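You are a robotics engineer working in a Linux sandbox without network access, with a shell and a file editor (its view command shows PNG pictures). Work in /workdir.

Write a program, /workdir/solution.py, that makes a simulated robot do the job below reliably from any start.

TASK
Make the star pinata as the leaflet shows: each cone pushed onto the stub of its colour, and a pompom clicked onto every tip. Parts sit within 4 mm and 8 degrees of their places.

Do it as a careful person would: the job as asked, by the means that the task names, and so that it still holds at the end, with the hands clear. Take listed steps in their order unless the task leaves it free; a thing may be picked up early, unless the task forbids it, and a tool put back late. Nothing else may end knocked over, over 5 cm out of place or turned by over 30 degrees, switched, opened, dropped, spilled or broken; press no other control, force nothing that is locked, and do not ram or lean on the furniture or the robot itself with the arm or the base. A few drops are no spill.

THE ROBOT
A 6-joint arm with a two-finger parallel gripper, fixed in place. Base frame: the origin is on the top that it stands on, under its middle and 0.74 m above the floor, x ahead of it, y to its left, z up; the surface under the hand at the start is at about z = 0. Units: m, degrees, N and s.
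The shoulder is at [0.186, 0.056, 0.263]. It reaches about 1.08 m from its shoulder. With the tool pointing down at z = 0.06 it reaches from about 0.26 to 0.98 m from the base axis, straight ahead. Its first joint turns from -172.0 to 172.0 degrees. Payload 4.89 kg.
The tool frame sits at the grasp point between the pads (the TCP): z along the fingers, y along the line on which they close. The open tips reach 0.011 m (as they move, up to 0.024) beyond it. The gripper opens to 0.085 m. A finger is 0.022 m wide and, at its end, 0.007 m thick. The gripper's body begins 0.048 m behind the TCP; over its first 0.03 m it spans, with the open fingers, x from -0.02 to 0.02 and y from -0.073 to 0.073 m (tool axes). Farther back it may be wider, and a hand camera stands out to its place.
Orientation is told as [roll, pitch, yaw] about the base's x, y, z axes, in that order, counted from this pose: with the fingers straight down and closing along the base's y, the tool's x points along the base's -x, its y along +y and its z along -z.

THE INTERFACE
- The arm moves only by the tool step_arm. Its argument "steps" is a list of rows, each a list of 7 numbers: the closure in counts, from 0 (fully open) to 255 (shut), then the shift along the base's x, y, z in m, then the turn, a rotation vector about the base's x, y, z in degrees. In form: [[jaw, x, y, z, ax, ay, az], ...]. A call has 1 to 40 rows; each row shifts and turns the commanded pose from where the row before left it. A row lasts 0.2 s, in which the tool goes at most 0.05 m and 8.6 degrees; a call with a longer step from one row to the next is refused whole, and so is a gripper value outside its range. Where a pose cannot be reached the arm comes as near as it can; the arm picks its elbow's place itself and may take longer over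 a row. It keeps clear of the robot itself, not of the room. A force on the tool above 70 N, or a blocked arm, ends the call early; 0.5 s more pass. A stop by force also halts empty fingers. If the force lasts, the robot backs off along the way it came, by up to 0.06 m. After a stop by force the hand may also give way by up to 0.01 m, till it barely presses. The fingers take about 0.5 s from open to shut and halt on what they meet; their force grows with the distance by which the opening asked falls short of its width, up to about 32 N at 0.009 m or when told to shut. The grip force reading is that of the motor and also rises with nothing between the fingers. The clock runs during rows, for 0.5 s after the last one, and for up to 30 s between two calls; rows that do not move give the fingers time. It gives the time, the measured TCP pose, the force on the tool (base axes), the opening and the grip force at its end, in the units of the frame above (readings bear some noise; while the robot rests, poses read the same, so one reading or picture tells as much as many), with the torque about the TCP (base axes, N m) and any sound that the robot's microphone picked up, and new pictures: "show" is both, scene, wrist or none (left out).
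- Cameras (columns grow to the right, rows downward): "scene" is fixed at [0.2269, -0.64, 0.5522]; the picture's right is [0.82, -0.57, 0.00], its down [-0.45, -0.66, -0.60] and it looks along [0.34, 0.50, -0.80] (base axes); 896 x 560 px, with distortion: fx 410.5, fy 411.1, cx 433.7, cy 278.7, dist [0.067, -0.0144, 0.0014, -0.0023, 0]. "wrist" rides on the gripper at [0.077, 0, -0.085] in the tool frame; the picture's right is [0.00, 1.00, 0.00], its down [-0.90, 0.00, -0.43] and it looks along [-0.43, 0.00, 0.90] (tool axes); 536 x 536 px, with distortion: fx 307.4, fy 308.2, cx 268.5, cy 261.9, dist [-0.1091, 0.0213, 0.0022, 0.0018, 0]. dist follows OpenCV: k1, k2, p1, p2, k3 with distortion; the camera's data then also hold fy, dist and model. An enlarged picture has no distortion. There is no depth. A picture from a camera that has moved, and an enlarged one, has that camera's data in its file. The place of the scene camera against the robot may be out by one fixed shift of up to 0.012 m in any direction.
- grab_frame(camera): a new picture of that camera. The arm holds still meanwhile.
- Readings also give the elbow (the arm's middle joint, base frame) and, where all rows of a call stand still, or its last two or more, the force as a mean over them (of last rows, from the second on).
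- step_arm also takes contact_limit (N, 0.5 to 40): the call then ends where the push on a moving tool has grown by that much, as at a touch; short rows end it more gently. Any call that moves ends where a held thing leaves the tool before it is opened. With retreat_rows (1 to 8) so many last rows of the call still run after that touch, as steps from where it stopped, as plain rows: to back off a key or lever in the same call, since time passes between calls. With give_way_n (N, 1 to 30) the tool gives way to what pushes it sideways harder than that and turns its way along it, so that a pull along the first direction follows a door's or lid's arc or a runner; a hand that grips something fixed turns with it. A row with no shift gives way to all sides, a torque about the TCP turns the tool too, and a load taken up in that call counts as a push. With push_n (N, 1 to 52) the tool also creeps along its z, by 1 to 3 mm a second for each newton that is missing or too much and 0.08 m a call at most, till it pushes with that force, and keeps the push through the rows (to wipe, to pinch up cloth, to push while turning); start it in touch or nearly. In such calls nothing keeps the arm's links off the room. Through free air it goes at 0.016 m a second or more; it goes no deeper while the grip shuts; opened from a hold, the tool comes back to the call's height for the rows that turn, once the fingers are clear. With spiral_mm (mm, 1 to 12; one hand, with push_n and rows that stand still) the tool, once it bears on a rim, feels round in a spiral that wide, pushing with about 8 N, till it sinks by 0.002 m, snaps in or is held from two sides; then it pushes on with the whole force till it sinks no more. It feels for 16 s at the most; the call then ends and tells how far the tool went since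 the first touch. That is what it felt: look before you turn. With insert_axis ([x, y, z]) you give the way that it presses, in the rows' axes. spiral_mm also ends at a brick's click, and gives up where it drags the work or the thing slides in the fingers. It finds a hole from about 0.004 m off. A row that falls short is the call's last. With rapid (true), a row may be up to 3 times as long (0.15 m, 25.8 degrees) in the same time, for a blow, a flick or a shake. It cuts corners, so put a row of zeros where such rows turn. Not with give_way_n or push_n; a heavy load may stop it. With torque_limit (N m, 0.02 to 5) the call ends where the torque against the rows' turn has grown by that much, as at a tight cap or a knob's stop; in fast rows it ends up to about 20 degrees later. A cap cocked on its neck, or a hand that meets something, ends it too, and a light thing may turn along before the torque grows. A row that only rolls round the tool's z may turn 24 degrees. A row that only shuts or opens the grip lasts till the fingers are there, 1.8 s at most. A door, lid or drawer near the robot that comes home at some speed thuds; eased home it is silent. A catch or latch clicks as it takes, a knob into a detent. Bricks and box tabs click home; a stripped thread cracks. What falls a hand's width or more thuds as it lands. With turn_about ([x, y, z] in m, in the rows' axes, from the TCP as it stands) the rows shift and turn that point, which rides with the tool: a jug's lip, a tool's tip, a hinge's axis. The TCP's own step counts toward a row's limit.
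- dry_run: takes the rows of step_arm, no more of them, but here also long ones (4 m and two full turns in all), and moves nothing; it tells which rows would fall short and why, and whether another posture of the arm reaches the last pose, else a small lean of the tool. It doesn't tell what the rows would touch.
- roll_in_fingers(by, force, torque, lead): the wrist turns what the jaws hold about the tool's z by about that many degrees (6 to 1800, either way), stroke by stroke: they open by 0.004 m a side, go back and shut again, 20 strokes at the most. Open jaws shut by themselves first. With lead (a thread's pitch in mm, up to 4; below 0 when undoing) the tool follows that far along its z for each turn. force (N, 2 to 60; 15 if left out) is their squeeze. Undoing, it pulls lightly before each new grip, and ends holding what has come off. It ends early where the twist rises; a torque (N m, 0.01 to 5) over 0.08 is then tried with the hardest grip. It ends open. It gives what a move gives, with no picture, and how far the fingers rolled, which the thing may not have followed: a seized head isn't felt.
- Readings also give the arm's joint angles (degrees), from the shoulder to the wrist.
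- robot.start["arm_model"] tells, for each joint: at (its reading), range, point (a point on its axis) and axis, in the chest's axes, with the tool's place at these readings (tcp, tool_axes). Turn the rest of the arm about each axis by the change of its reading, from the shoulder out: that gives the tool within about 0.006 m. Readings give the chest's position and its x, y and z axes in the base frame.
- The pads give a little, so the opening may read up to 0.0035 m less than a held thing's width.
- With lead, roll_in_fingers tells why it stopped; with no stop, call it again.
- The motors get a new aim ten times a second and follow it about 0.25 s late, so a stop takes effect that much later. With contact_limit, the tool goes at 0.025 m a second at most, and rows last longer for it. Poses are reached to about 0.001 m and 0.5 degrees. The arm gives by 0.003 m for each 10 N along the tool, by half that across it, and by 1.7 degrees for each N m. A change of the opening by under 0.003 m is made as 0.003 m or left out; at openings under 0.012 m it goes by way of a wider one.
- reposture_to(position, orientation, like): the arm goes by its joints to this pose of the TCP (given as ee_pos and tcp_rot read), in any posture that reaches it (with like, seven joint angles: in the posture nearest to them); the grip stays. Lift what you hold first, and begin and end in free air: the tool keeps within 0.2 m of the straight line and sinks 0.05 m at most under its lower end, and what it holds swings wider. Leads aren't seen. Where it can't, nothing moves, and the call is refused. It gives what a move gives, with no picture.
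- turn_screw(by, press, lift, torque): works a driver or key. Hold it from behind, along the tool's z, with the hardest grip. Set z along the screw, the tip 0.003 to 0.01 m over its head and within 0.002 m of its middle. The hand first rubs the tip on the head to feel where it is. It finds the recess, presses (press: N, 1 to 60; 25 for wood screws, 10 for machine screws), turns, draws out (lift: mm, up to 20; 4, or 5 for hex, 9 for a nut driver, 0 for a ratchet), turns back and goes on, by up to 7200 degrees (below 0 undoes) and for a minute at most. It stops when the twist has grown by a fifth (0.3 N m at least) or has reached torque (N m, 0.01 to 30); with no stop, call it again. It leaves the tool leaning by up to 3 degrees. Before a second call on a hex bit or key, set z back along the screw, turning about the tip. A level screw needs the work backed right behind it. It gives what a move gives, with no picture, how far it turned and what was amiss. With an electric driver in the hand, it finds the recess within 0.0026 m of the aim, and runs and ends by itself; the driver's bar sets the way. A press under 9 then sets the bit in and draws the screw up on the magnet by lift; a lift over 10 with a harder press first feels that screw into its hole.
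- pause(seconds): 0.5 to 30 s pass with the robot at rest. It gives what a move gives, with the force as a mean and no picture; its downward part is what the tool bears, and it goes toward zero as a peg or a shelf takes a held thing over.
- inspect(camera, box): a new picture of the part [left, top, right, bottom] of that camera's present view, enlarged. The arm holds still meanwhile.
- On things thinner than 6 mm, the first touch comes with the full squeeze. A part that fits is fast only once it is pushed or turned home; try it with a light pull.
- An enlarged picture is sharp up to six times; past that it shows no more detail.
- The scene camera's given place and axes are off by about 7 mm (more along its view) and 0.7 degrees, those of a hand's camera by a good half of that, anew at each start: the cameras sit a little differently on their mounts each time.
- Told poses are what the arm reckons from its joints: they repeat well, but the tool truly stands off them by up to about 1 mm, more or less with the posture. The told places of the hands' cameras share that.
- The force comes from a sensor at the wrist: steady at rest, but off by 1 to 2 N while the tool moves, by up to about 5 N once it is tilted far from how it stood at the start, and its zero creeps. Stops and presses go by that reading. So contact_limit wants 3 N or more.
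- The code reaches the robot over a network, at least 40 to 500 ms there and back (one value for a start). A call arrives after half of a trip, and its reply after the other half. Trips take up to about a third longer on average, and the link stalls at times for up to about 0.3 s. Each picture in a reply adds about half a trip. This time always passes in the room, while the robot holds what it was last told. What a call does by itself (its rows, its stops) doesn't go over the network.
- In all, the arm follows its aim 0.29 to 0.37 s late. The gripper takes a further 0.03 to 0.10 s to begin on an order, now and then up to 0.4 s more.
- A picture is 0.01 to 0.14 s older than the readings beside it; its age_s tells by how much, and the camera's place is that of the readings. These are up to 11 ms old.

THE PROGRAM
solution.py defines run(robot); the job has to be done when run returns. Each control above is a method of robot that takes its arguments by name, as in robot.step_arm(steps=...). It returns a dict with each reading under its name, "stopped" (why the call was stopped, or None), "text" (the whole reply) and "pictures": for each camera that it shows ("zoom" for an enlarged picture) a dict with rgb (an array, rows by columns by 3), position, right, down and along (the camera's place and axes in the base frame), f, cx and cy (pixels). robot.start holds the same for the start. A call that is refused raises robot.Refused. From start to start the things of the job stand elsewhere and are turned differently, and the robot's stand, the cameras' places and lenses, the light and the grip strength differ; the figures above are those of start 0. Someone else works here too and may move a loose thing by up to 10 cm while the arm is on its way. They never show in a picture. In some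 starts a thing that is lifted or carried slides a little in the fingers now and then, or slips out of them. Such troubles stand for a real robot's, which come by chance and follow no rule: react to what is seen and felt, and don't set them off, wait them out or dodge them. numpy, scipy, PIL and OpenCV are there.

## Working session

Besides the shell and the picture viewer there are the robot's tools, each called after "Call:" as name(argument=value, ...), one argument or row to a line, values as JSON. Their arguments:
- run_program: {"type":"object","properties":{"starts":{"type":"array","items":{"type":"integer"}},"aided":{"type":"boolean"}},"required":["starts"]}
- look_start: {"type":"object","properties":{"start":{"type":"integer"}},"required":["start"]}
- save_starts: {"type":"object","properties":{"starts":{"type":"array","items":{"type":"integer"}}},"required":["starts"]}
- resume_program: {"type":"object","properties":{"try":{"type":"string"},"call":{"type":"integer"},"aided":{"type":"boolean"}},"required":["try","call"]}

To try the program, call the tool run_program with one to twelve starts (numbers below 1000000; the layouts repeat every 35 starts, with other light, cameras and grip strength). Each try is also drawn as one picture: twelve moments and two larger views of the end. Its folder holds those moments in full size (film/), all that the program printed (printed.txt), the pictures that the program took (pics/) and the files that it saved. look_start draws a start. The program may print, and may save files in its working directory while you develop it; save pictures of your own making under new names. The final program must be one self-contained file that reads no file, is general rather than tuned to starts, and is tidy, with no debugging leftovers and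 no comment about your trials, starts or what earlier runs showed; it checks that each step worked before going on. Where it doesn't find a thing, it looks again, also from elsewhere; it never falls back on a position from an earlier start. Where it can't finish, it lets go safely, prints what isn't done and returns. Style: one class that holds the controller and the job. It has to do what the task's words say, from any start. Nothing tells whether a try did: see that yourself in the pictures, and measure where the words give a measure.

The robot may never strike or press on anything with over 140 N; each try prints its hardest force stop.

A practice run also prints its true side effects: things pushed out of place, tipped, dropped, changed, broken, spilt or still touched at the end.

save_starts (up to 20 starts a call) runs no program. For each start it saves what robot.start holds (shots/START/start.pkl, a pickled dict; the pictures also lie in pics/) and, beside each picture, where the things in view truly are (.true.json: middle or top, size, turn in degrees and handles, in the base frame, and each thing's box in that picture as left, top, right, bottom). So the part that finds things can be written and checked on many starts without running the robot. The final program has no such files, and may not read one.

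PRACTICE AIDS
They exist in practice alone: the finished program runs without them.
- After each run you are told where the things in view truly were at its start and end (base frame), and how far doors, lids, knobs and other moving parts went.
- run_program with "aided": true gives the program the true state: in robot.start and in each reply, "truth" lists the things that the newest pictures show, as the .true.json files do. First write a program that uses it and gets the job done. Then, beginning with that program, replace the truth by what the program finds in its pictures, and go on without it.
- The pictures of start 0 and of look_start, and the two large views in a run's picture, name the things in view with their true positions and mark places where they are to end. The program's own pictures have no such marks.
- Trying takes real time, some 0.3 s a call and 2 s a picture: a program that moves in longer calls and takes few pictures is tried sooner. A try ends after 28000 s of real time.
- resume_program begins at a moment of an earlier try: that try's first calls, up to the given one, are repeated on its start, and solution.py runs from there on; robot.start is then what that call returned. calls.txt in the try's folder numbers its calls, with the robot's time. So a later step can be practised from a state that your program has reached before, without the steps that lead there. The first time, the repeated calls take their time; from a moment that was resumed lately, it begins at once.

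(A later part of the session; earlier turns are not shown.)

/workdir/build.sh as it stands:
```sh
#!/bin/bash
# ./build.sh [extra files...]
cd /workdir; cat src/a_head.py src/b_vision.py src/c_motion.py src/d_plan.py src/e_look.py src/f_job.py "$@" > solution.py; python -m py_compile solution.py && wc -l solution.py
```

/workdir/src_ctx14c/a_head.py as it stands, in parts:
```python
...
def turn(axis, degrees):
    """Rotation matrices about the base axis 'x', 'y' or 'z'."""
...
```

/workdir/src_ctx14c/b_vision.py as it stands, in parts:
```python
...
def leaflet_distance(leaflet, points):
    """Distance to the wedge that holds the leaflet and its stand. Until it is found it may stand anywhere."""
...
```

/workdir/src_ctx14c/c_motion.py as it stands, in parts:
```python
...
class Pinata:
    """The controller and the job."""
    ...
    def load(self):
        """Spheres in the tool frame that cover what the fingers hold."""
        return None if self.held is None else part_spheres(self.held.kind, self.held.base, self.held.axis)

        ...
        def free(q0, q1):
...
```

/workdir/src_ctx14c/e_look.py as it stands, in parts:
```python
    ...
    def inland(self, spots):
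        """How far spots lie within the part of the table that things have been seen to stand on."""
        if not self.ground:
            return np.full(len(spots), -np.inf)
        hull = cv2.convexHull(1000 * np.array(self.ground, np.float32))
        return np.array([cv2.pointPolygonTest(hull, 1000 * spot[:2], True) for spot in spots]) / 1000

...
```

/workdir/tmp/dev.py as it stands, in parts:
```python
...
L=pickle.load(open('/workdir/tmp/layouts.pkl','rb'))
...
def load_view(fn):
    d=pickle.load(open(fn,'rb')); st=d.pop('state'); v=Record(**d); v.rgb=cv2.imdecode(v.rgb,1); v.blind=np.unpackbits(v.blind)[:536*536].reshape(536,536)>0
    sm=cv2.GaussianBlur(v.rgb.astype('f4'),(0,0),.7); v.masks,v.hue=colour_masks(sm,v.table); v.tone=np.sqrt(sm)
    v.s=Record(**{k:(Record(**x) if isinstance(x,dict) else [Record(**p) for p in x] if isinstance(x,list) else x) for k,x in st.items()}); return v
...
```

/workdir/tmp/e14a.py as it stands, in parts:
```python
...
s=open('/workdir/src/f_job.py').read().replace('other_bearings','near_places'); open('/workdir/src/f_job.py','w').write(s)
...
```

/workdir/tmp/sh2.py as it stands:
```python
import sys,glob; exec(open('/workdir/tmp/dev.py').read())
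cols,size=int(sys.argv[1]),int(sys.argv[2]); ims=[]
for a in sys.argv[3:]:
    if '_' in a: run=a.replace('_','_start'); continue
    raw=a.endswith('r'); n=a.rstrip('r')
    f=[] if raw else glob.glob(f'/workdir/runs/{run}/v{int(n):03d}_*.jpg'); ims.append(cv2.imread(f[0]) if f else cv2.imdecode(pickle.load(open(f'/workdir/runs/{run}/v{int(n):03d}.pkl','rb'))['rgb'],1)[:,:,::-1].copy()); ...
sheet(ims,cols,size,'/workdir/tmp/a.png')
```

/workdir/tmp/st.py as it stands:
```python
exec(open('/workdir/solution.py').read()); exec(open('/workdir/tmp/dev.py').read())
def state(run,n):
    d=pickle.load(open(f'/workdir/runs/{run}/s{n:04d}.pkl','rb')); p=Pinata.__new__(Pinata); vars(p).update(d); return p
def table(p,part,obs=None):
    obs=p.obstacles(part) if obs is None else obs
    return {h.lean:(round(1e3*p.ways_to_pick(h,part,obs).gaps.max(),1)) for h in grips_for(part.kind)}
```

```bash
cd /workdir; grep -HE "SETBACK|PROUD|STRUCK|thud|CUT" runs/073_*/log.txt | sed 's/runs.073_start//; s/.log.txt//' | grep -v "has not clicked" | cut -c1-190; grep -c "has not clicked" runs/073_*/log.txt | sed 's/runs.073_start//; s/.log.txt//' | tr '\n' ' '
```

```text
153:[113] SETBACK the pictures of the ball disagree ['advance:2146', 'advance:2042', 'g:2153', 'calibrate:1599']
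153:[434] SETBACK there is no free way for the arm ['look_again:1627', 'look_down_on:1453', 'go_and_look:1442', 'travel:1143']
153:[434] SETBACK there is no free way for the arm ['look_again:1627', 'look_down_on:1453', 'go_and_look:1442', 'travel:1143']
153:[434] SETBACK there is no free way for the arm ['look_again:1627', 'look_down_on:1453', 'go_and_look:1442', 'travel:1143']
153:[434] SETBACK there is no free way for the arm ['look_again:1627', 'look_down_on:1453', 'go_and_look:1442', 'travel:1143']
153:[434] SETBACK the camera cannot get a view ['advance:2061', 'fetch:2024', 'look_again:1627', 'look_down_on:1455']
153:[468] SETBACK there is no free way for the arm ['look_again:1627', 'look_down_on:1453', 'go_and_look:1442', 'travel:1143']
153:[494] SETBACK the cone is not where it was ['advance:2146', 'advance:2061', 'fetch:2024', 'look_again:1635']
154:[7] CUT [-105.7  -14.8   86.    66.6   56.1   -1. ] None ['wrist_force: [0.9, 0.7, 0.7]', 'gripper_width: 0.0851', 'grip_force: 0.0', "out of reach, approached as far as the arm can: row
154:[7] SETBACK the arm was stopped on its way ['find_room:1567', 'free_shoulder:1550', 'look_round:1528', 'travel:1159']
154:[184] CUT [-79.   70.5  45.3  97.4 129.6 -62.4] stopped in row 16: the force on the tool changed by as much as was asked; the commanded pose now lies on the row's line, as far along as t
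156:[604] SETBACK the cone has slipped from the fingers ['send:1002', 'note:994', 'note:994', 'note:993']
156:[981] SETBACK the pompom has slipped from the fingers ['send:1002', 'note:994', 'note:994', 'note:993']
157:[130] SETBACK the pompom is not where it was ['free:1955', 'relocate:1940', 'g:2153', 'pick:1648']
157:[224] CUT [ 13.   29.6 145.1 117.8 113.2 -14.4] None ['wrist_force: [0.9, 5.5, 0.0]', 'gripper_width: 0.024', 'grip_force: 17.3', "out of reach, approached as far as the arm can: row 2 (
157:[237] CUT [-73.8  36.3 144.4 136.9  43.8  37. ] stopped in row 16: the force on the tool changed by as much as was asked; the commanded pose now lies on the row's line, as far along as t
158:[1020] CUT [ -11.8   39.8  151.5  208.8  116.  -125.9] stopped in row 16: the force on the tool changed by as much as was asked; the commanded pose now lies on the row's line, as far alo
159:[290] SETBACK the cone has slipped from the fingers ['send:1002', 'note:994', 'note:994', 'note:993']
159:[1023] SETBACK the pompom has slipped from the fingers ['send:1002', 'note:994', 'note:994', 'note:993']
159:[1144] SETBACK the pompom has slipped from the fingers ['send:1002', 'note:994', 'note:994', 'note:993']
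160:[239] CUT [-74.6  28.1 141.8 142.3  56.4  46.8] stopped in row 16: the force on the tool changed by as much as was asked; the commanded pose now lies on the row's line, as far along as t
162:[149] CUT [ 28.2  34.1 129.6 123.   54.3  34.4] stopped in row 16: the force on the tool changed by as much as was asked; the commanded pose now lies on the row's line, as far along as t
162:[594] SETBACK the cone does not go on ['advance:2061', 'fetch:2030', 'g:2153', 'fit:1844']
163:[294] CUT [-76.6  36.1 120.9 109.9  64.1  22. ] stopped in row 16: the force on the tool changed by as much as was asked; the commanded pose now lies on the row's line, as far along as t
164:[220] SETBACK there is no spot to set the cone down ['move_ball:1912', 'relocate:1942', 'g:2153', 'set_down:1728']
164:[238] CUT [-31.9  47.6  98.5  94.6 125.3 -24.5] stopped in row 16: the force on the tool changed by as much as was asked; the commanded pose now lies on the row's line, as far along as t
164:[922] SETBACK the fingers have missed the rosette ['advance:2061', 'fetch:2028', 'g:2153', 'pick:1659']
164:[1647] SETBACK there is no spot to set the pompom down ['advance:2061', 'fetch:2034', 'g:2153', 'set_down:1728']
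164:[1657] SETBACK there is no room for the hand ['advance:2051', 'g:2153', 'fit:1825', 'best_way:1235']
164:[1664] SETBACK there is no room for the hand ['advance:2051', 'g:2153', 'fit:1825', 'best_way:1235']
164:[1671] SETBACK there is no room for the hand ['advance:2051', 'g:2153', 'fit:1825', 'best_way:1235']
153:0 154:0 155:2 156:0 157:0 158:1 159:0 160:1 161:0 162:0 163:0 164:0 
```

```bash
cd /workdir && grep -vE "^[0-9]+ 1 OK" tmp/k_kick1.txt | cut -c1-1200; grep -c " OK " tmp/k_kick1.txt; grep " OK " tmp/k_kick1.txt | awk '{print $1,$5,$7,$9,$NF}' | tr '\n' ';'
```

```text
28
0 80 30 657 7;1 31 5 810 11;2 15 1 603 5;3 27 2 737 9;4 52 20 676 5;5 25 0 667 4;6 39 17 751 9;7 142 43 972 20;8 21 0 759 8;9 13 0 567 2;10 80 15 834 14;11 54 13 778 11;12 37 8 795 11;13 133 68 691 7;14 173 37 1017 26;15 308 117 995 20;16 87 69 724 13;17 96 83 652 7;18 14 0 657 6;19 108 37 867 18;20 41 13 840 13;21 63 5 858 17;22 19 1 687 7;23 20 2 935 16;24 141 41 911 24;25 68 22 842 14;26 84 2 875 17;27 76 5 811 10;
```

```bash
cd /workdir && awk -F'[][]' '$2>=95 && $2<=540' runs/073_start153/log.txt | grep -vE "fit_piece|landing" | cut -c1-170; echo; head -8 runs/073_start154/log.txt | cut -c1-600; echo; awk -F'[][]' '$2>=195 && $2<=240' runs/073_start157/log.txt | cut -c1-520
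```

```text
[113] SETBACK the pictures of the ball disagree ['advance:2146', 'advance:2042', 'g:2153', 'calibrate:1599']
[113] ---- call 74 fitted 0 clicked 0
[125] look_at_ball -> (24, [551.7, -241.7], 98.0, 15)
[165] calibrate -> ([2.7, 1.0, -3.5], array([-0.37, -0.15, -0.4 ]))
[175] look_at_ball -> (35, [556.2, -243.4], 98.3, 15)
[175] swing_leaflet ([496.2, -103.1], np.float64(-2.5), np.float64(4.199999999999999), np.float64(10.5))
[196] swing_leaflet -> [522.2, 74.6, 391.7]
[196] ---- call 125 fitted 0 clicked 0
[196] survey ([], (0.62,))
[226]   leaflet [36, 37, 38, 39, 40] [497.2, -84.2] 351.5 share 0.76 d 0.268
[226] survey -> (5, [])
[226]   leaflet [36, 37, 38, 39, 40] [497.2, -84.2] 351.5 share 0.76 d 0.268
[236]   leaflet [41, 42] [503.7, -81.8] 351.5 share 0.66 d 0.275
[236] find_room -> ('leaflet', array([ 0.504, -0.082]), 351, 16, [])
[242] look_at_ball -> (44, [555.8, -243.5], 98.3, 16)
[242] shift_ball (True, [555.8, -243.5], 98, 'to', [555.8, -303.5], 118, 17.8)
[276]   make_room cpu 12
[276] ---- call 164 fitted 0 clicked 0
[281] look_at_ball -> (47, [555.8, -303.1], 118.4, 16)
[286] pick ('cone', 'purple', 'upright', [482.8, -454.5], 52, ('purple',))
[293]   refit 49 [0.3, 0.3] share 1.00 upright 0
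[300] pick -> (0.0396, 7.5)
[300] fit ('cone', 'purple')
[348]   slide 18.3/20.0 True end(h,v) [-1.0, -0.3] 4(-0.1,0.3):-0.0(-1.1,-0.7) 5(-0.3,-0.1):2.7(0.4,0.6) 5(-1.2,-0.2):0.2(-0.7,2.8) 6(0.1,-0.6):-0.5(-0.8,-0.4) 8(-1.0,0.0
[351] ---- call 217 fitted 1 clicked 0
[357] look_at_ball -> (55, [556.1, -302.7], 117.8, 15)
[362] pick ('cone', 'green', 'upright', [727.3, -500.5], 52, ('green',))
[366]   refit 57 [-0.9, -0.7] share 0.94 upright 0
[378] pick -> (0.0392, 7.5)
[378] fit ('cone', 'green')
[425]   slide 19.2/20.0 True end(h,v) [-1.4, 0.5] 2(-1.1,-0.1):-0.1(-1.0,-0.4) 5(-0.6,-0.3):2.8(1.0,0.1) 7(-0.7,0.1):0.3(-0.3,-1.0) 8(-1.7,0.0):-0.0(-1.2,-0.9) 9(-0.9,-0.
[428] ---- call 275 fitted 2 clicked 0
[434] look_at_ball -> (63, [556.5, -303.0], 117.1, 14)
[434] SETBACK there is no free way for the arm ['look_again:1627', 'look_down_on:1453', 'go_and_look:1442', 'travel:1143']
[434] SETBACK there is no free way for the arm ['look_again:1627', 'look_down_on:1453', 'go_and_look:1442', 'travel:1143']
[434] SETBACK there is no free way for the arm ['look_again:1627', 'look_down_on:1453', 'go_and_look:1442', 'travel:1143']
[434] SETBACK there is no free way for the arm ['look_again:1627', 'look_down_on:1453', 'go_and_look:1442', 'travel:1143']
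[434] SETBACK the camera cannot get a view ['advance:2061', 'fetch:2024', 'look_again:1627', 'look_down_on:1455']
[434] ---- call 280 fitted 2 clicked 0
[468] look_at_ball -> (65, [556.6, -303.0], 117.1, 14)
[468] SETBACK there is no free way for the arm ['look_again:1627', 'look_down_on:1453', 'go_and_look:1442', 'travel:1143']
[494] SETBACK the cone is not where it was ['advance:2146', 'advance:2061', 'fetch:2024', 'look_again:1635']
[494] ---- call 288 fitted 2 clicked 0
[503] look_at_ball -> (68, [556.8, -302.9], 117.2, 13)
[508] pick ('cone', 'red', 'upright', [751.8, -103.5], 34, ('red',))
[512]   refit 70 [-0.1, 0.5] share 0.80 upright 0
[523] pick -> (0.04, 8.0)
[523] fit ('cone', 'red')

[0] ---- call 0 fitted 0 clicked 0
[7] CUT [-105.7  -14.8   86.    66.6   56.1   -1. ] None ['wrist_force: [0.9, 0.7, 0.7]', 'gripper_width: 0.0851', 'grip_force: 0.0', "out of reach, approached as far as the arm can: row 23 (row 23: the arm would meet the robot's body; short by 0.01 m and 2.0 degrees)"]
[7] SETBACK the arm was stopped on its way ['find_room:1567', 'free_shoulder:1550', 'look_round:1528', 'travel:1159']
[7] ---- call 2 fitted 0 clicked 0
[7] survey ([('cone', 'purple'), ('cone', 'green'), ('cone', 'red')], (0.62,))
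[30] survey -> (5, [('pompom', 'white')])
[30]   leaflet [1, 2, 3, 4, 5] [119.8, -591.0] 86.9 share 0.59 d 0.381
[41]   leaflet [6, 7] [125.0, -584.2] 87.2 share 0.67 d 0.374

[199] look_at_ball -> (37, [414.8, 103.3], 55.9, 15)
[207]   examine 39 [151.5, 52.8] upright 0
[207] pick ('pompom', 'white', 'upright', [151.5, 52.8], 60, ())
[213]   refit 40 [0.0, 0.2] share 0.85 upright 0
[221]   landing 0.7 pompom 60
[224] CUT [ 13.   29.6 145.1 117.8 113.2 -14.4] None ['wrist_force: [0.9, 5.5, 0.0]', 'gripper_width: 0.024', 'grip_force: 17.3', "out of reach, approached as far as the arm can: row 2 (row 2: the arm would meet the robot's body; short by 0.006 m and 0.0 degrees)"]
[224] pick -> (0.024, 17.3)
[237] CUT [-73.8  36.3 144.4 136.9  43.8  37. ] stopped in row 16: the force on the tool changed by as much as was asked; the commanded pose now lies on the row's line, as far along as the tool got ['wrist_force: [-0.8, -1.6, -1.6]', 'gripper_width: 0.024', 'grip_force: 17.1', "stopped in row 16: the force on the tool changed by as much as was asked; the commanded pose now lies on the row's line, as far along as the tool got"]
[240] set_down -> [422.3, -96.7]
[240] ---- call 151 fitted 0 clicked 0
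```

```bash
cd /workdir && awk -F'[][]' '$2>=515 && $2<=670' runs/073_start162/log.txt | cut -c1-420; echo;  awk -F'[][]' '$2>=880 && $2<=960' runs/073_start164/log.txt | cut -c1-200
```

```text
[515] pick ('cone', 'yellow', 'upright', [389.7, 176.3], 52, ('yellow',))
[521]   refit 66 [0.3, 0.2] share 1.00 upright 0
[530]   landing 0.9 cone 52
[532] pick -> (0.0397, 12.6)
[532] fit ('cone', 'yellow')
[534]   fit_piece yellow [67] shift [0.6, 0.5, 0.2] tilt 0.5 share 0.98
[543]   fit_piece yellow [68, 69] shift [0.7, 1.2, 0.2] tilt 0.2 share 0.86
[545]   fit_piece yellow [70] shift [2.2, 0.6, 3.4] tilt 3.0 share 0.85
[580]   slide 5.2/20.0 True end(h,v) [-0.2, 0.3] 4(-0.2,0.5):3.7(-0.3,-0.2) 4(-0.6,0.3):2.6(-0.7,-0.9) 4(-0.0,-0.4):2.0(-0.3,-0.0) 5(-0.4,0.5):2.2(-0.8,-0.3) 6(-1.2,0.1):1.9(-0.2,-0.2) 7(-0.3,-0.4):3.1(0.1,-0.5) 7(-0.8,0.7):2.6(0.4,-1.7) 7(0.2,-0.5):3.1(0.5,-0.2) 9(-0.2,0.3):4.0(0.2,0.8)
[592]   slide-off -3.6/20.0 False end(h,v) [0.2, -0.7] -5(0.4,0.4):-0.9(-0.0,0.4) -7(0.3,-0.0):-1.2(0.3,-0.2) -8(-0.5,-0.4):-1.1(0.1,-0.3) -9(0.2,-0.7):-1.3(0.3,-0.2)
[594] SETBACK the cone does not go on ['advance:2061', 'fetch:2030', 'g:2153', 'fit:1844']
[594] ---- call 389 fitted 4 clicked 0
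[602] look_at_ball -> (72, [181.0, 579.5], 209.6, 10)
[602] fit ('cone', 'yellow')
[603]   fit_piece yellow [73] shift [-1.8, 2.5, -0.5] tilt 1.1 share 1.00
[613]   fit_piece yellow [74, 75] shift [0.3, 1.0, 0.4] tilt 0.1 share 0.85
[614]   fit_piece yellow [76] shift [0.0, -0.4, -1.2] tilt 0.6 share 0.99
[650]   slide 21.1/20.0 True end(h,v) [1.2, 0.1] 3(-1.0,-0.4):0.6(0.9,-0.1) 4(0.3,-0.6):1.0(0.5,-0.7) 5(0.3,-0.3):0.6(0.7,-0.5) 7(0.0,0.0):0.7(1.5,-0.2) 9(-0.1,0.4):0.6(1.2,-0.4) 9(0.5,0.1):1.2(-1.6,1.2) 12(0.6,-0.2):0.1(-0.7,1.7) 13(0.8,0.2):0.4(0.8,-0.5) 14(0.6,0.4):0.4(0.8,-0.7) 17(0.1,-0.1):0.3(1.3,-0.6) 18(0.9,0.2):0.8(0.5,-1.2) 24(1.2,0.1):3.5(0.7,-0.5)
[653] ---- call 430 fitted 5 clicked 0
[660] look_at_ball -> (78, [181.0, 579.8], 209.8, 10)
[664] pick ('cone', 'blue', 'upright', [32.9, 484.6], 43, ('blue',))

[888]   slide 20.1/20.0 True end(h,v) [1.1, 1.9] 7(1.0,0.4):0.6(-0.5,1.4) 19(0.9,0.9):0.4(0.0,1.3) 24(1.1,1.9):2.3(1.3,-0.3)
[891] ---- call 501 fitted 6 clicked 0
[897] look_at_ball -> (91, [311.4, -574.5], 82.6, 9)
[902] pick ('rosette', 'gold', 'upright', [443.9, -714.4], 12, ('pink',))
[911]   refit 93 [-1.1, -0.1] share 0.81 upright 0
[921]   landing 0.6 rosette 12
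[922] SETBACK the fingers have missed the rosette ['advance:2061', 'fetch:2028', 'g:2153', 'pick:1659']
[926] ---- call 523 fitted 6 clicked 0
[933] look_at_ball -> (95, [311.5, -573.8], 82.6, 9)
[938] pick ('rosette', 'gold', 'upright', [508.9, -725.9], 0, ('pink',))
[943]   refit 97 [-0.3, -0.7] share 0.82 upright 0
[953]   landing 0.5 rosette 0
[955] pick -> (0.0547, 26.4)
[955] fit ('rosette', 'pink')
[956]   fit_piece gold [98] shift [-0.3, 0.1, 0.4] tilt 0.1 share 0.94
```

```bash
cd /workdir && ./build.sh && cat > tmp/q6.py <<'EOF'
exec(open('/workdir/tmp/st.py').read())
p=state('073_start153',275)
print(p.leaflet.foot,p.leaflet.bearing)
for q in p.loose: print(q.kind,q.colour,q.posture,q.spot.round(3),round(q.score,2),round(q.range,2),'inland %.3f'%p.inland([q.spot])[0],'leaf %.3f'%leaflet_distance(p.leaflet,q.base))
for n in range(36,45):
    v=load_view(f'/workdir/runs/073_start153/v{n:03d}.pkl'); print(n,len(v.s.loose),v.eye.round(2))
EOF
python tmp/q6.py; python tmp/sh2.py 4 400 073_153 36r 37r 38r 39r 40r 41r 66r 67r
```

```text
2097 solution.py
[ 0.5037 -0.0818  0.    ] 351.4812983749778
pompom white upright [ 0.953 -0.281] 0.83 0.64 inland 0.014 leaf 0.279
pompom white upright [ 0.19  -0.486] 0.83 0.65 inland 0.023 leaf 0.381
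cone red upright [-0.12  -0.371] 0.69 0.83 inland 0.014 leaf 0.482
pompom white upright [ 0.238 -0.232] 0.81 0.63 inland 0.108 leaf 0.158
cone yellow upright [ 0.411 -0.364] 0.97 0.41 inland 0.174 leaf 0.245
cone blue upright [ 0.905 -0.408] 0.8 0.72 inland 0.014 leaf 0.319
cone orange upright [ 0.384 -0.198] 0.96 0.65 inland 0.164 leaf 0.106
cone red upright [ 0.752 -0.104] 0.91 0.68 inland 0.017 leaf 0.031
rosette gold upright [ 0.094 -0.425] 0.93 0.78 inland 0.046 leaf 0.367
cone pink upright [ 0.729 -0.397] 0.97 0.41 inland 0.124 leaf 0.241
pompom white upright [ 0.791 -0.394] 0.88 0.42 inland 0.096 leaf 0.252
pompom white upright [ 0.792 -0.493] 0.91 0.4 inland 0.016 leaf 0.335
pompom white upright [ 0.659 -0.26 ] 0.79 0.47 inland 0.195 leaf 0.124
pompom white upright [ 0.519 -0.531] 0.89 0.45 inland 0.022 leaf 0.374
36 15 [ 0.66 -0.39  0.62]
37 15 [ 0.35 -0.4   0.62]
38 15 [ 0.66 -0.09  0.62]
39 15 [ 0.57 -0.61  0.61]
40 15 [ 0.35 -0.09  0.62]
41 16 [ 0.41 -0.2   0.59]
42 16 [ 0.55 -0.23  0.58]
43 16 [ 0.56 -0.25  0.54]
44 16 [ 0.56 -0.25  0.54]
```

View /workdir/tmp/a.png

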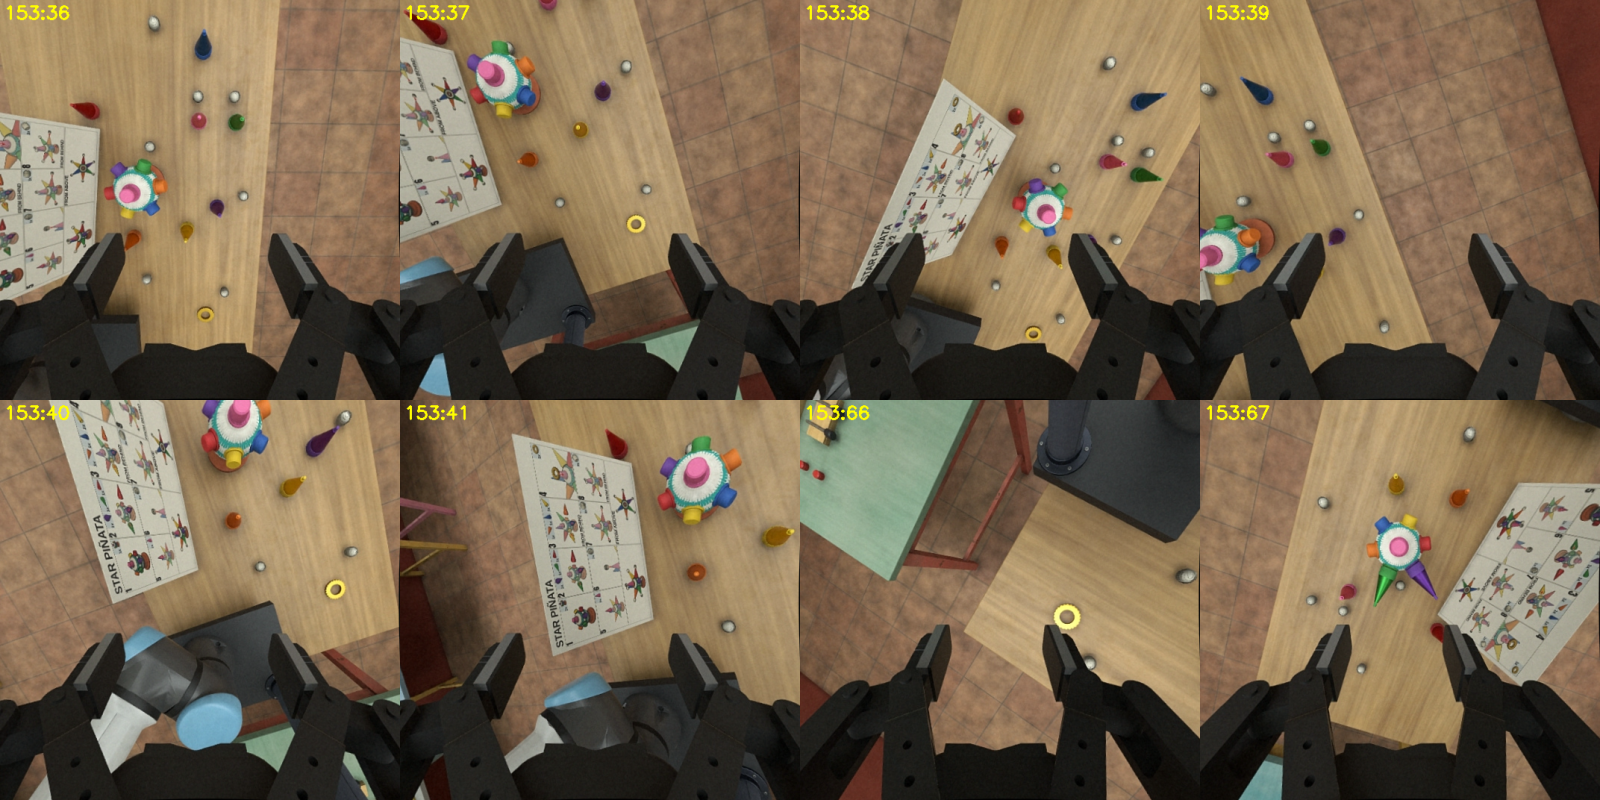

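```bash
cd /workdir && sed -n '/^def likeness/,/^def star_part/p' src/b_vision.py
```

```text
def likeness(view, solid, hidden):
    """How well a piece explains the picture: its colour within the outline less that just outside it,
    the share of the table just outside it, and the share of the piece that is in sight."""
    mask = silhouette(view, solid)
    band = int(max(3, 0.005 * view.f / distance_to(view, solid)))
    x, y, w, h = cv2.boundingRect(mask)
    if min(x, y) < 1 or x + w >= mask.shape[1] or y + h >= mask.shape[0] or not w:
        return 0.0, 0.0, 0.0
    window = np.s_[max(0, y - band):y + h + band, max(0, x - band):x + w + band]
    body, shown = mask[window] > 0, ~hidden[window]
    inside, around = body & shown, grow(body, band) & ~body & shown
    if not inside.any() or not around.any():
        return 0.0, 0.0, 0.0
    colour = view.masks[solid.colour][window]
    return (colour[inside].sum() / (inside.sum() + colour[around].sum()), view.masks["table"][window][around].mean(),
            inside.sum() / body.sum())


def part_piece(part, colour=True):
    return piece(part.kind, colour and part.colour, part.base, frame_along(part.axis, SLANT))


def resting(kind, colour, spot, posture, bearing=0.0):
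    """A part on the table with its middle above a spot. Only a pompom comes to rest 'inverted', on its dome."""
    length, radius, dip = RESTING[kind]
    axis, height = {"upright": (UP, 0.0), "lying": (direction(bearing, -dip), radius * np.cos(np.radians(dip))),
                    "inverted": (direction(bearing, -72.0), 0.0255)}[posture]
    base = np.array([spot[0], spot[1], height]) - 0.35 * length * axis * (1, 1, 0)
    return Record(kind=kind, colour=colour, base=base, axis=axis, spot=np.array(spot[:2]), posture=posture,
                  bearing=bearing)


def stood_up(part):
    """A pompom is about as long as it is wide. Only to be moved, it can be gripped as if it stood, however it lies."""
    if part.kind == "pompom":
        vars(part).update(vars(resting(part.kind, part.colour, part.base + POMPOM_LENGTH / 2 * part.axis, "upright")))
    return part


def refit(views, part, others, reaches):
    """A part on the table, moved to where the pictures show it, and how well it agrees with them."""
    def moved(x):
        return resting(part.kind, part.colour, x[:2], part.posture, x[2])

    x, share = fit_outlines(lambda x: [(view, [part_piece(moved(x))] + others) for view in views],
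                            [*part.spot, part.bearing], [0.02, 0.02, 30.0], reaches)
    return moved(x), share


def explain_blob(view, kind, colour, middle, hidden, postures):
    """The pose on the table in which a part best explains a blob round a pixel, and its likeness."""
    tried = []
    for posture in postures:
        for bearing in np.arange(0, 360, 20) if posture == "lying" else [0.0]:
            aim, part = middle, None
            for _ in range(2):
                ray = rays(view, aim)
                spot = view.eye - ray * (view.eye[2] - 0.015) / min(ray[2], -0.1)
                part = resting(kind, colour, spot, posture, bearing)
                moments = cv2.moments(silhouette(view, part_piece(part)), True)
                if moments["m00"]:
                    aim = aim + middle - np.array([moments["m10"], moments["m01"]]) / moments["m00"]
            tried.append((likeness(view, part_piece(part), hidden)[0], part))
    return max(tried, key=lambda entry: entry[0])


def stands_out(view, pompom, hidden):
    """Whether a white patch has the shading of a pompom, and is not just a gleam on the table."""
    tone = view.tone[grow(silhouette(view, part_piece(pompom)), 2) & ~hidden][:, 2]
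    return tone.std() > 0.075 * tone.mean()


def patches(view, mask, kind, colour, crowded):
    """The middles of the patches in a mask that have the size and the hue of a part.

    Where it may be crowded, a pompom may touch another or the leaflet: then each bulge of a large patch counts."""
    def size(pixel, area):
        ray = rays(view, pixel)
        depth = view.eye[2] / max(-ray[2], 1e-3)
        near = depth < 1.0 and np.linalg.norm(view.eye + depth * ray - SHOULDER) < 1.25
        return near * area * (depth / view.f) ** 2 / np.linalg.norm(ray) / BLOB_AREA[kind]

    _, labels, stats, middles = cv2.connectedComponentsWithStats(mask)
    low, high = MIDDLE_HUE.get(colour, (-125, 235))
    for label, (x, y, w, h, area) in list(enumerate(stats))[1:]:
        if (0.3 < size(middles[label], area) < 2.6 and min(x, y) > 1 and max(x + w, y + h) < len(mask) - 1
                and low < np.median(view.hue[labels == label]) < high):
            yield middles[label]
        if crowded and kind == "pompom" and size(middles[label], area) > 1.8:
            room = cv2.distanceTransform((labels == label).astype(np.uint8), cv2.DIST_L2, 5)
            room = cv2.GaussianBlur(room, (0, 0), 1)
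            peaks = np.argwhere((room > 3) & (room == cv2.dilate(room, np.ones((9, 9)))))
            yield from (np.array([x, y], float) for y, x in peaks if 0.6 < size((x, y), np.pi * room[y, x] ** 2) < 1.8)


def find_parts(view, kinds, others, crowded):
    """The parts of the given (kind, colour) that stand or lie on the table in a picture."""
    hidden = view.blind.copy()
    for solid in others:
        hidden |= grow(silhouette(view, solid), 2)
    found = []
    for kind, colour in kinds:
        mask = cv2.morphologyEx((view.masks[colour] & ~hidden).astype(np.uint8), cv2.MORPH_CLOSE, np.ones((3, 3)))
        for middle in patches(view, mask, kind, colour, crowded):
            best = None
            for posture in ("upright", "lying") if kind == "cone" else ("upright",):
                score, part = explain_blob(view, kind, colour, middle, hidden, [posture])
                if score > 0.3 and (best is None or best.score < 0.75):
                    part, share = refit([view], part, others, (0.01, 0.005, 0.003))
                    score, table, shown = likeness(view, part_piece(part), hidden)
                    part.score = (score + share) / 2 - 0.05 * (posture != "upright")
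                    if (table > 0.3 and shown > 0.55 and part.score > (best.score if best else 0.6)
                            and (kind != "pompom" or stands_out(view, part, hidden))):
                        best = part
                if best and best.score >= 0.75:
                    break
            found += [best] if best else []
    return found


def gone(view, part, hidden):
    """Whether a picture shows the place of a part without the part."""
    score, _, shown = likeness(view, part_piece(part), hidden)
    return shown > 0.7 and score < 0.15 and np.linalg.norm(part.base - view.eye) < 0.8


def star_part(ball, kind, colour, sagging=True):
```

```bash
cd /workdir && cat > tmp/q7.py <<'EOF'
exec(open('/workdir/tmp/st.py').read())
import glob,os
n=0; real=[]
for d in sorted(glob.glob('/workdir/runs/0[5-9][0-9]_*')):
    fs=sorted(glob.glob(d+'/s0*.pkl'))
    if d.split('/')[-1]<'051' or not fs or not fs[0].endswith('s0000.pkl'): continue
    st=int(d.split('start')[1])%35; T=[(q['name'].split()[1],np.array(q['centre'][:2])) for q in L[st][1:]]
    seen=set(); first=True; n+=1
    for f in fs:
        D=pickle.load(open(f,'rb'))
        if not D['leaflet']: continue
        p=Pinata.__new__(Pinata); vars(p).update(D)
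        lf=p.leaflet; A=turn('z',lf.bearing)
        if first:
            g=(np.pad(p.ground,((0,0),(0,1)))-lf.foot)@A
            if abs(g[:,0]).max()>.62 or g[:,1].min()<-.5: print(d[-12:],'ground',g.min(0).round(2),g.max(0).round(2))
            for q in p.loose:
                dist=min([np.linalg.norm(c-q.spot) for k,c in T if k==q.kind])
                if dist>0.03: print('   ',d[-12:],q.kind,q.colour,q.posture,((np.append(q.spot,0)-lf.foot)@A)[:2].round(2),'score %.2f range %.2f dist %.2f'%(q.score,q.range,dist),len(p.loose))
                else: real.append(q.score)
        else:
            for q in p.loose:
                uv=((np.append(q.spot,0)-lf.foot)@A)[:2]
                if (abs(uv[0])>.66 or uv[1]<-.5 or uv[1]>.1) and (q.kind,*q.spot.round(1)) not in seen:
                    seen.add((q.kind,*q.spot.round(1))); print('   later',d[-12:],f[-8:],q.kind,q.colour,q.posture,uv.round(2),'%.2f'%q.score)
        first=False
print(n,np.percentile(real,[0,1,5,25,50]))
EOF
python tmp/q7.py
```

```text
    /051_start64 cone purple upright [ 0.09 -0.06] score 0.00 range 1.00 dist 0.14 15
    /051_start69 pompom white upright [ 0.23 -0.13] score 0.00 range 1.00 dist 0.12 15
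    /052_start11 pompom white upright [-0.4  -0.15] score 0.85 range 0.71 dist 0.38 15
/052_start17 ground [-0.48 -0.53  0.  ] [0.56 0.15 0.  ]
   later /052_start17 0132.pkl pompom white upright [-0.11 -0.52] 0.93
    /053_start70 cone orange upright [-0.11 -0.44] score 0.00 range 1.00 dist 0.12 15
    /053_start75 cone red upright [-0.69 -0.  ] score 0.65 range 0.82 dist 0.54 16
    /053_start75 cone pink upright [ 0.17 -0.06] score 0.00 range 1.00 dist 0.19 16
   later /053_start75 0151.pkl cone red upright [-0.69 -0.  ] 0.65
    /053_start81 pompom white upright [-0.4  -0.15] score 0.78 range 0.65 dist 0.38 15
    /053_start83 pompom white upright [ 0.29 -0.16] score 0.00 range 1.00 dist 0.13 15
/053_start87 ground [-0.48 -0.54  0.  ] [0.56 0.15 0.  ]
    /053_start87 pompom white upright [-0.2  -0.26] score 0.00 range 1.00 dist 0.24 15
   later /053_start87 0118.pkl pompom white upright [-0.1  -0.53] 0.86
/053_start98 ground [-0.37 -0.53  0.  ] [0.53 0.15 0.  ]
    /053_start98 pompom white upright [ 0.38 -0.34] score 0.00 range 1.00 dist 0.10 15
   later /053_start98 0138.pkl cone yellow upright [-0.25 -0.5 ] 0.78
/056_start72 ground [-0.51 -0.5   0.  ] [0.38 0.15 0.  ]
    /056_start76 cone red lying [ 0.36 -0.4 ] score 0.90 range 0.70 dist 0.17 15
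    /056_start76 pompom white upright [-0.26 -0.29] score 0.00 range 1.00 dist 0.19 15
/056_start85 ground [-0.34 -0.44  0.  ] [0.62 0.15 0.  ]
    058_start102 cone orange upright [ 0.06 -0.35] score 0.00 range 1.00 dist 0.08 15
    /058_start92 cone purple upright [-0.22 -0.22] score 0.00 range 1.00 dist 0.13 15
    /058_start99 cone purple upright [-0.15 -0.06] score 0.00 range 1.00 dist 0.15 15
    061_start110 cone pink upright [-0.05 -0.06] score 0.00 range 1.00 dist 0.09 15
061_start111 ground [-0.45 -0.5   0.  ] [0.48 0.15 0.  ]
    061_start111 cone red upright [ 0.33 -0.39] score 0.79 range 0.63 dist 0.15 15
   later 063_start119 0704.pkl pompom white upright [-0.39  0.39] 0.62
063_start120 ground [-0.34 -0.44  0.  ] [0.62 0.15 0.  ]
063_start122 ground [-0.47 -0.54  0.  ] [0.57 0.15 0.  ]
    063_start122 pompom white upright [-0.19 -0.29] score 0.00 range 1.00 dist 0.22 15
   later 063_start122 0116.pkl pompom white upright [-0.1  -0.52] 0.85
    063_start127 cone purple upright [-0.15 -0.33] score 0.00 range 1.00 dist 0.11 15
065_start130 ground [-0.37 -0.42  0.  ] [0.62 0.15 0.  ]
065_start133 ground [-0.36 -0.54  0.  ] [0.54 0.15 0.  ]
    065_start133 pompom white upright [ 0.31 -0.17] score 0.00 range 1.00 dist 0.06 15
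   later 065_start133 0153.pkl cone yellow upright [-0.24 -0.52] 0.82
    065_start134 cone purple upright [ 0.11 -0.06] score 0.00 range 1.00 dist 0.15 15
    065_start137 cone orange upright [ 0.08 -0.35] score 0.00 range 1.00 dist 0.08 15
   later 065_start137 0432.pkl pompom white upright [-0.83 -0.55] 0.64
    065_start138 cone red upright [-0.75 -0.03] score 0.63 range 0.80 dist 0.64 16
    065_start138 cone yellow upright [-0.14 -0.34] score 0.00 range 1.00 dist 0.11 16
   later 065_start138 0153.pkl cone red upright [-0.75 -0.03] 0.63
    065_start139 pompom white upright [ 0.24 -0.13] score 0.00 range 1.00 dist 0.14 15
    065_start147 cone blue upright [ 0.29 -0.17] score 0.00 range 1.00 dist 0.08 15
    068_start146 cone red upright [ 0.33 -0.39] score 0.80 range 0.62 dist 0.15 15
    068_start146 pompom white upright [-0.08 -0.39] score 0.00 range 1.00 dist 0.13 15
068_start165 ground [-0.37 -0.42  0.  ] [0.63 0.15 0.  ]
073_start157 ground [-0.49 -0.53  0.  ] [0.55 0.15 0.  ]
   later 073_start157 0151.pkl pompom white upright [-0.05 -0.56] 0.79
    073_start159 cone blue upright [ 0.3  -0.17] score 0.00 range 1.00 dist 0.12 15
    073_start162 cone purple upright [-0.19 -0.23] score 0.00 range 1.00 dist 0.11 15
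    073_start163 cone red upright [-0.87  0.11] score 0.60 range 0.80 dist 0.51 16
   later 073_start163 0113.pkl cone red upright [-0.87  0.11] 0.60
90 [0.601  0.6234 0.6649 0.7614 0.8306]
```

```bash
cd /workdir && awk -F'[][]' '$2>=1590 && $2<=1800' runs/073_start164/log.txt | grep -vE "fit_piece|landing|rings" | cut -c1-170; cat tmp/k_kick1.txt | tail -7 | cut -c1-200;  grep -oE "'SB', '[^']*'" tmp/k_kick1.txt | sort | uniq -c; grep -E "^(14|15|24) " tmp/k_kick1.txt | cut -c1-700
```

```text
[1595]   slide 10.8/11.0 True end(h,v) [0.0, -0.1] 14(0.0,-0.1):3.5(-0.3,0.3)
[1598] ---- call 971 fitted 13 clicked 4
[1605] look_at_ball -> (164, [298.8, -580.0], 82.5, 2)
[1605] click ('blue', 0.006)
[1616] heard snap
[1616] ---- call 983 fitted 13 clicked 5
[1623] look_at_ball -> (166, [304.5, -577.3], 83.1, 2)
[1630]   examine 168 [241.4, -880.9] upright 0
[1630] pick ('pompom', 'white', 'upright', [241.4, -880.9], 18, ('yellow',))
[1635]   refit 169 [0.2, -0.1] share 0.95 upright 0
[1647] pick -> (0.0238, 18.1)
[1647] SETBACK there is no spot to set the pompom down ['advance:2061', 'fetch:2034', 'g:2153', 'set_down:1728']
[1647] ---- call 1006 fitted 13 clicked 5
[1655] look_at_ball -> (171, [305.2, -578.1], 83.1, 1)
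[1655] fit ('pompom', 'yellow')
[1657] SETBACK there is no room for the hand ['advance:2051', 'g:2153', 'fit:1825', 'best_way:1235']
[1657] ---- call 1013 fitted 13 clicked 5
[1662] look_at_ball -> (174, [305.2, -577.8], 83.1, 1)
[1662] fit ('pompom', 'yellow')
[1664] SETBACK there is no room for the hand ['advance:2051', 'g:2153', 'fit:1825', 'best_way:1235']
[1664] ---- call 1020 fitted 13 clicked 5
[1669] look_at_ball -> (177, [305.1, -577.8], 83.1, 1)
[1669] fit ('pompom', 'yellow')
[1671] SETBACK there is no room for the hand ['advance:2051', 'g:2153', 'fit:1825', 'best_way:1235']
[1671] ---- call 1027 fitted 13 clicked 5
[1684] set_down -> [218.5, -388.6]
[1692] look_at_ball -> (180, [304.7, -577.9], 83.1, 2)
[1692] survey ([], (0.42, None))
[1697] survey -> (1, [])
[1703]   examine 183 [219.5, -389.6] upright 0
[1703] pick ('pompom', 'white', 'upright', [219.5, -389.6], 52, ('orange',))
[1709]   refit 184 [0.4, 0.6] share 0.96 upright 0
[1721] pick -> (0.0241, 18.3)
[1721] fit ('pompom', 'orange')
[1774]   slide 11.0/11.0 True end(h,v) [-0.6, 0.3] 14(-0.3,0.6):1.8(-0.4,-0.1) 14(-0.6,0.3):3.1(-0.4,0.3)
[1777] ---- call 1089 fitted 14 clicked 5
[1784] look_at_ball -> (190, [305.3, -577.6], 83.1, 1)
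[1784] click ('orange', 0.006)
[1795] heard snap
[1795] ---- call 1101 fitted 14 clicked 6
22 1 OK  cpu 19 slow 1 t 687 ["(0, 'DOWN', 'cone', None)", "(0, 'SHIFT', 89, 20)", "(2, 'drop', 'cone', 'lyi', 190)", "(2, 'DOWN', 'cone', 'purple')", "(9, 'drop', 'pompom', 'lyi', 141)", "(10, 'kick'
23 1 OK  cpu 20 slow 2 t 935 ["(0, 'SHIFT', 141, 0)", "(0, 'kick', 76, -40)", "(0, 'DOWN', 'rosette', None)", "(0, 'DOWN', 'pompom', None)", "(0, 'SHIFT', 80, 0)", "(6, 'drop', 'rosette', 'upr', 163)"
24 1 OK  cpu 141 slow 41 t 911 ["(0, 'SHIFT', 89, 30)", "(0, 'DOWN', 'cone', None)", "(0, 'SHIFT', 85, 0)", "(6, 'drop', 'rosette', 'upr', 124)", "(6, 'SHIFT', 57, -10)", "(6, 'DOWN', 'cone', None)", 
25 1 OK  cpu 68 slow 22 t 842 ["(0, 'SHIFT', 63, 0)", "(0, 'DOWN', 'cone', None)", "(0, 'SHIFT', 60, 20)", "(5, 'drop', 'cone', 'lyi', 160)", "(5, 'DOWN', 'cone', 'orange')", "(6, 'kick', -53, 29)", "
26 1 OK  cpu 84 slow 2 t 875 ["(0, 'kick', 87, 38)", "(0, 'DOWN', 'cone', None)", "(0, 'DOWN', 'pompom', None)", "(0, 'SHIFT', 72, 20)", "(0, 'SHIFT', 45, 10)", "(2, 'DOWN', 'cone', None)", "(9, 'kick
27 1 OK  cpu 76 slow 5 t 811 ["(0, 'SHIFT', 57, 30)", "(0, 'DOWN', 'cone', None)", "(3, 'drop', 'cone', 'lyi', 170)", "(3, 'DOWN', 'cone', None)", "(13, 'DOWN', 'pompom', None)", "(14, 'drop', 'pompom
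28 1 OK  cpu 126 slow 4 t 853 ["(0, 'SWING', np.float64(7.0))", "(0, 'DOWN', 'pompom', None)", "(0, 'SHIFT', 20, 20)", "(0, 'drop', 'cone', 'lyi', 155)", "(0, 'DOWN', 'cone', None)", "(4, 'kick', 51, 
      6 'SB', 'no pompom can be reached'
      1 'SB', 'there is no room for the hand'
      1 'SB', 'there is no spot to set the pompom down'
14 1 OK  cpu 173 slow 37 t 1017 ["(0, 'SHIFT', 0, -10)", "(0, 'DOWN', 'cone', None)", "(4, 'drop', 'cone', 'lyi', 162)", "(4, 'DOWN', 'cone', None)", "(6, 'drop', 'rosette', 'upr', 100)", "(6, 'SHIFT', 45, 10)", "(6, 'DOWN', 'cone', None)", "(6, 'DOWN', 'rosette', None)", "(6, 'SHIFT', 45, -10)", "(6, 'drop', 'rosette', 'upr', 138)", "(7, 'drop', 'cone', 'lyi', 135)"] 26
15 1 OK  cpu 308 slow 117 t 995 ["(0, 'SHIFT', 45, 10)", "(0, 'DOWN', 'cone', None)", "(0, 'DOWN', 'pompom', None)", "(0, 'SHIFT', 89, 20)", "(0, 'kick', -26, -27)", "(0, 'SHIFT', 40, 10)", "(7, 'kick', -25, -16)", "(7, 'SHIFT', 0, 10)", "(9, 'drop', 'pompom', 'lyi', 305)", "(12, 'drop', 'pompom', 'lyi', 186)", "(12, 'DOWN', 'pompom', None)"] 20
24 1 OK  cpu 141 slow 41 t 911 ["(0, 'SHIFT', 89, 30)", "(0, 'DOWN', 'cone', None)", "(0, 'SHIFT', 85, 0)", "(6, 'drop', 'rosette', 'upr', 124)", "(6, 'SHIFT', 57, -10)", "(6, 'DOWN', 'cone', None)", "(6, 'DOWN', 'rosette', None)", "(6, 'SHIFT', 72, 10)", "(13, 'DOWN', 'pompom', 'yellow')", "(13, 'SB', 'there is no spot to set the pompom down', ['fetch', 'set_down', 'set_down'])", "(13, 'SB', 'there is no room for the hand', ['advance', 'fit', 'best_way'])"] 24
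```

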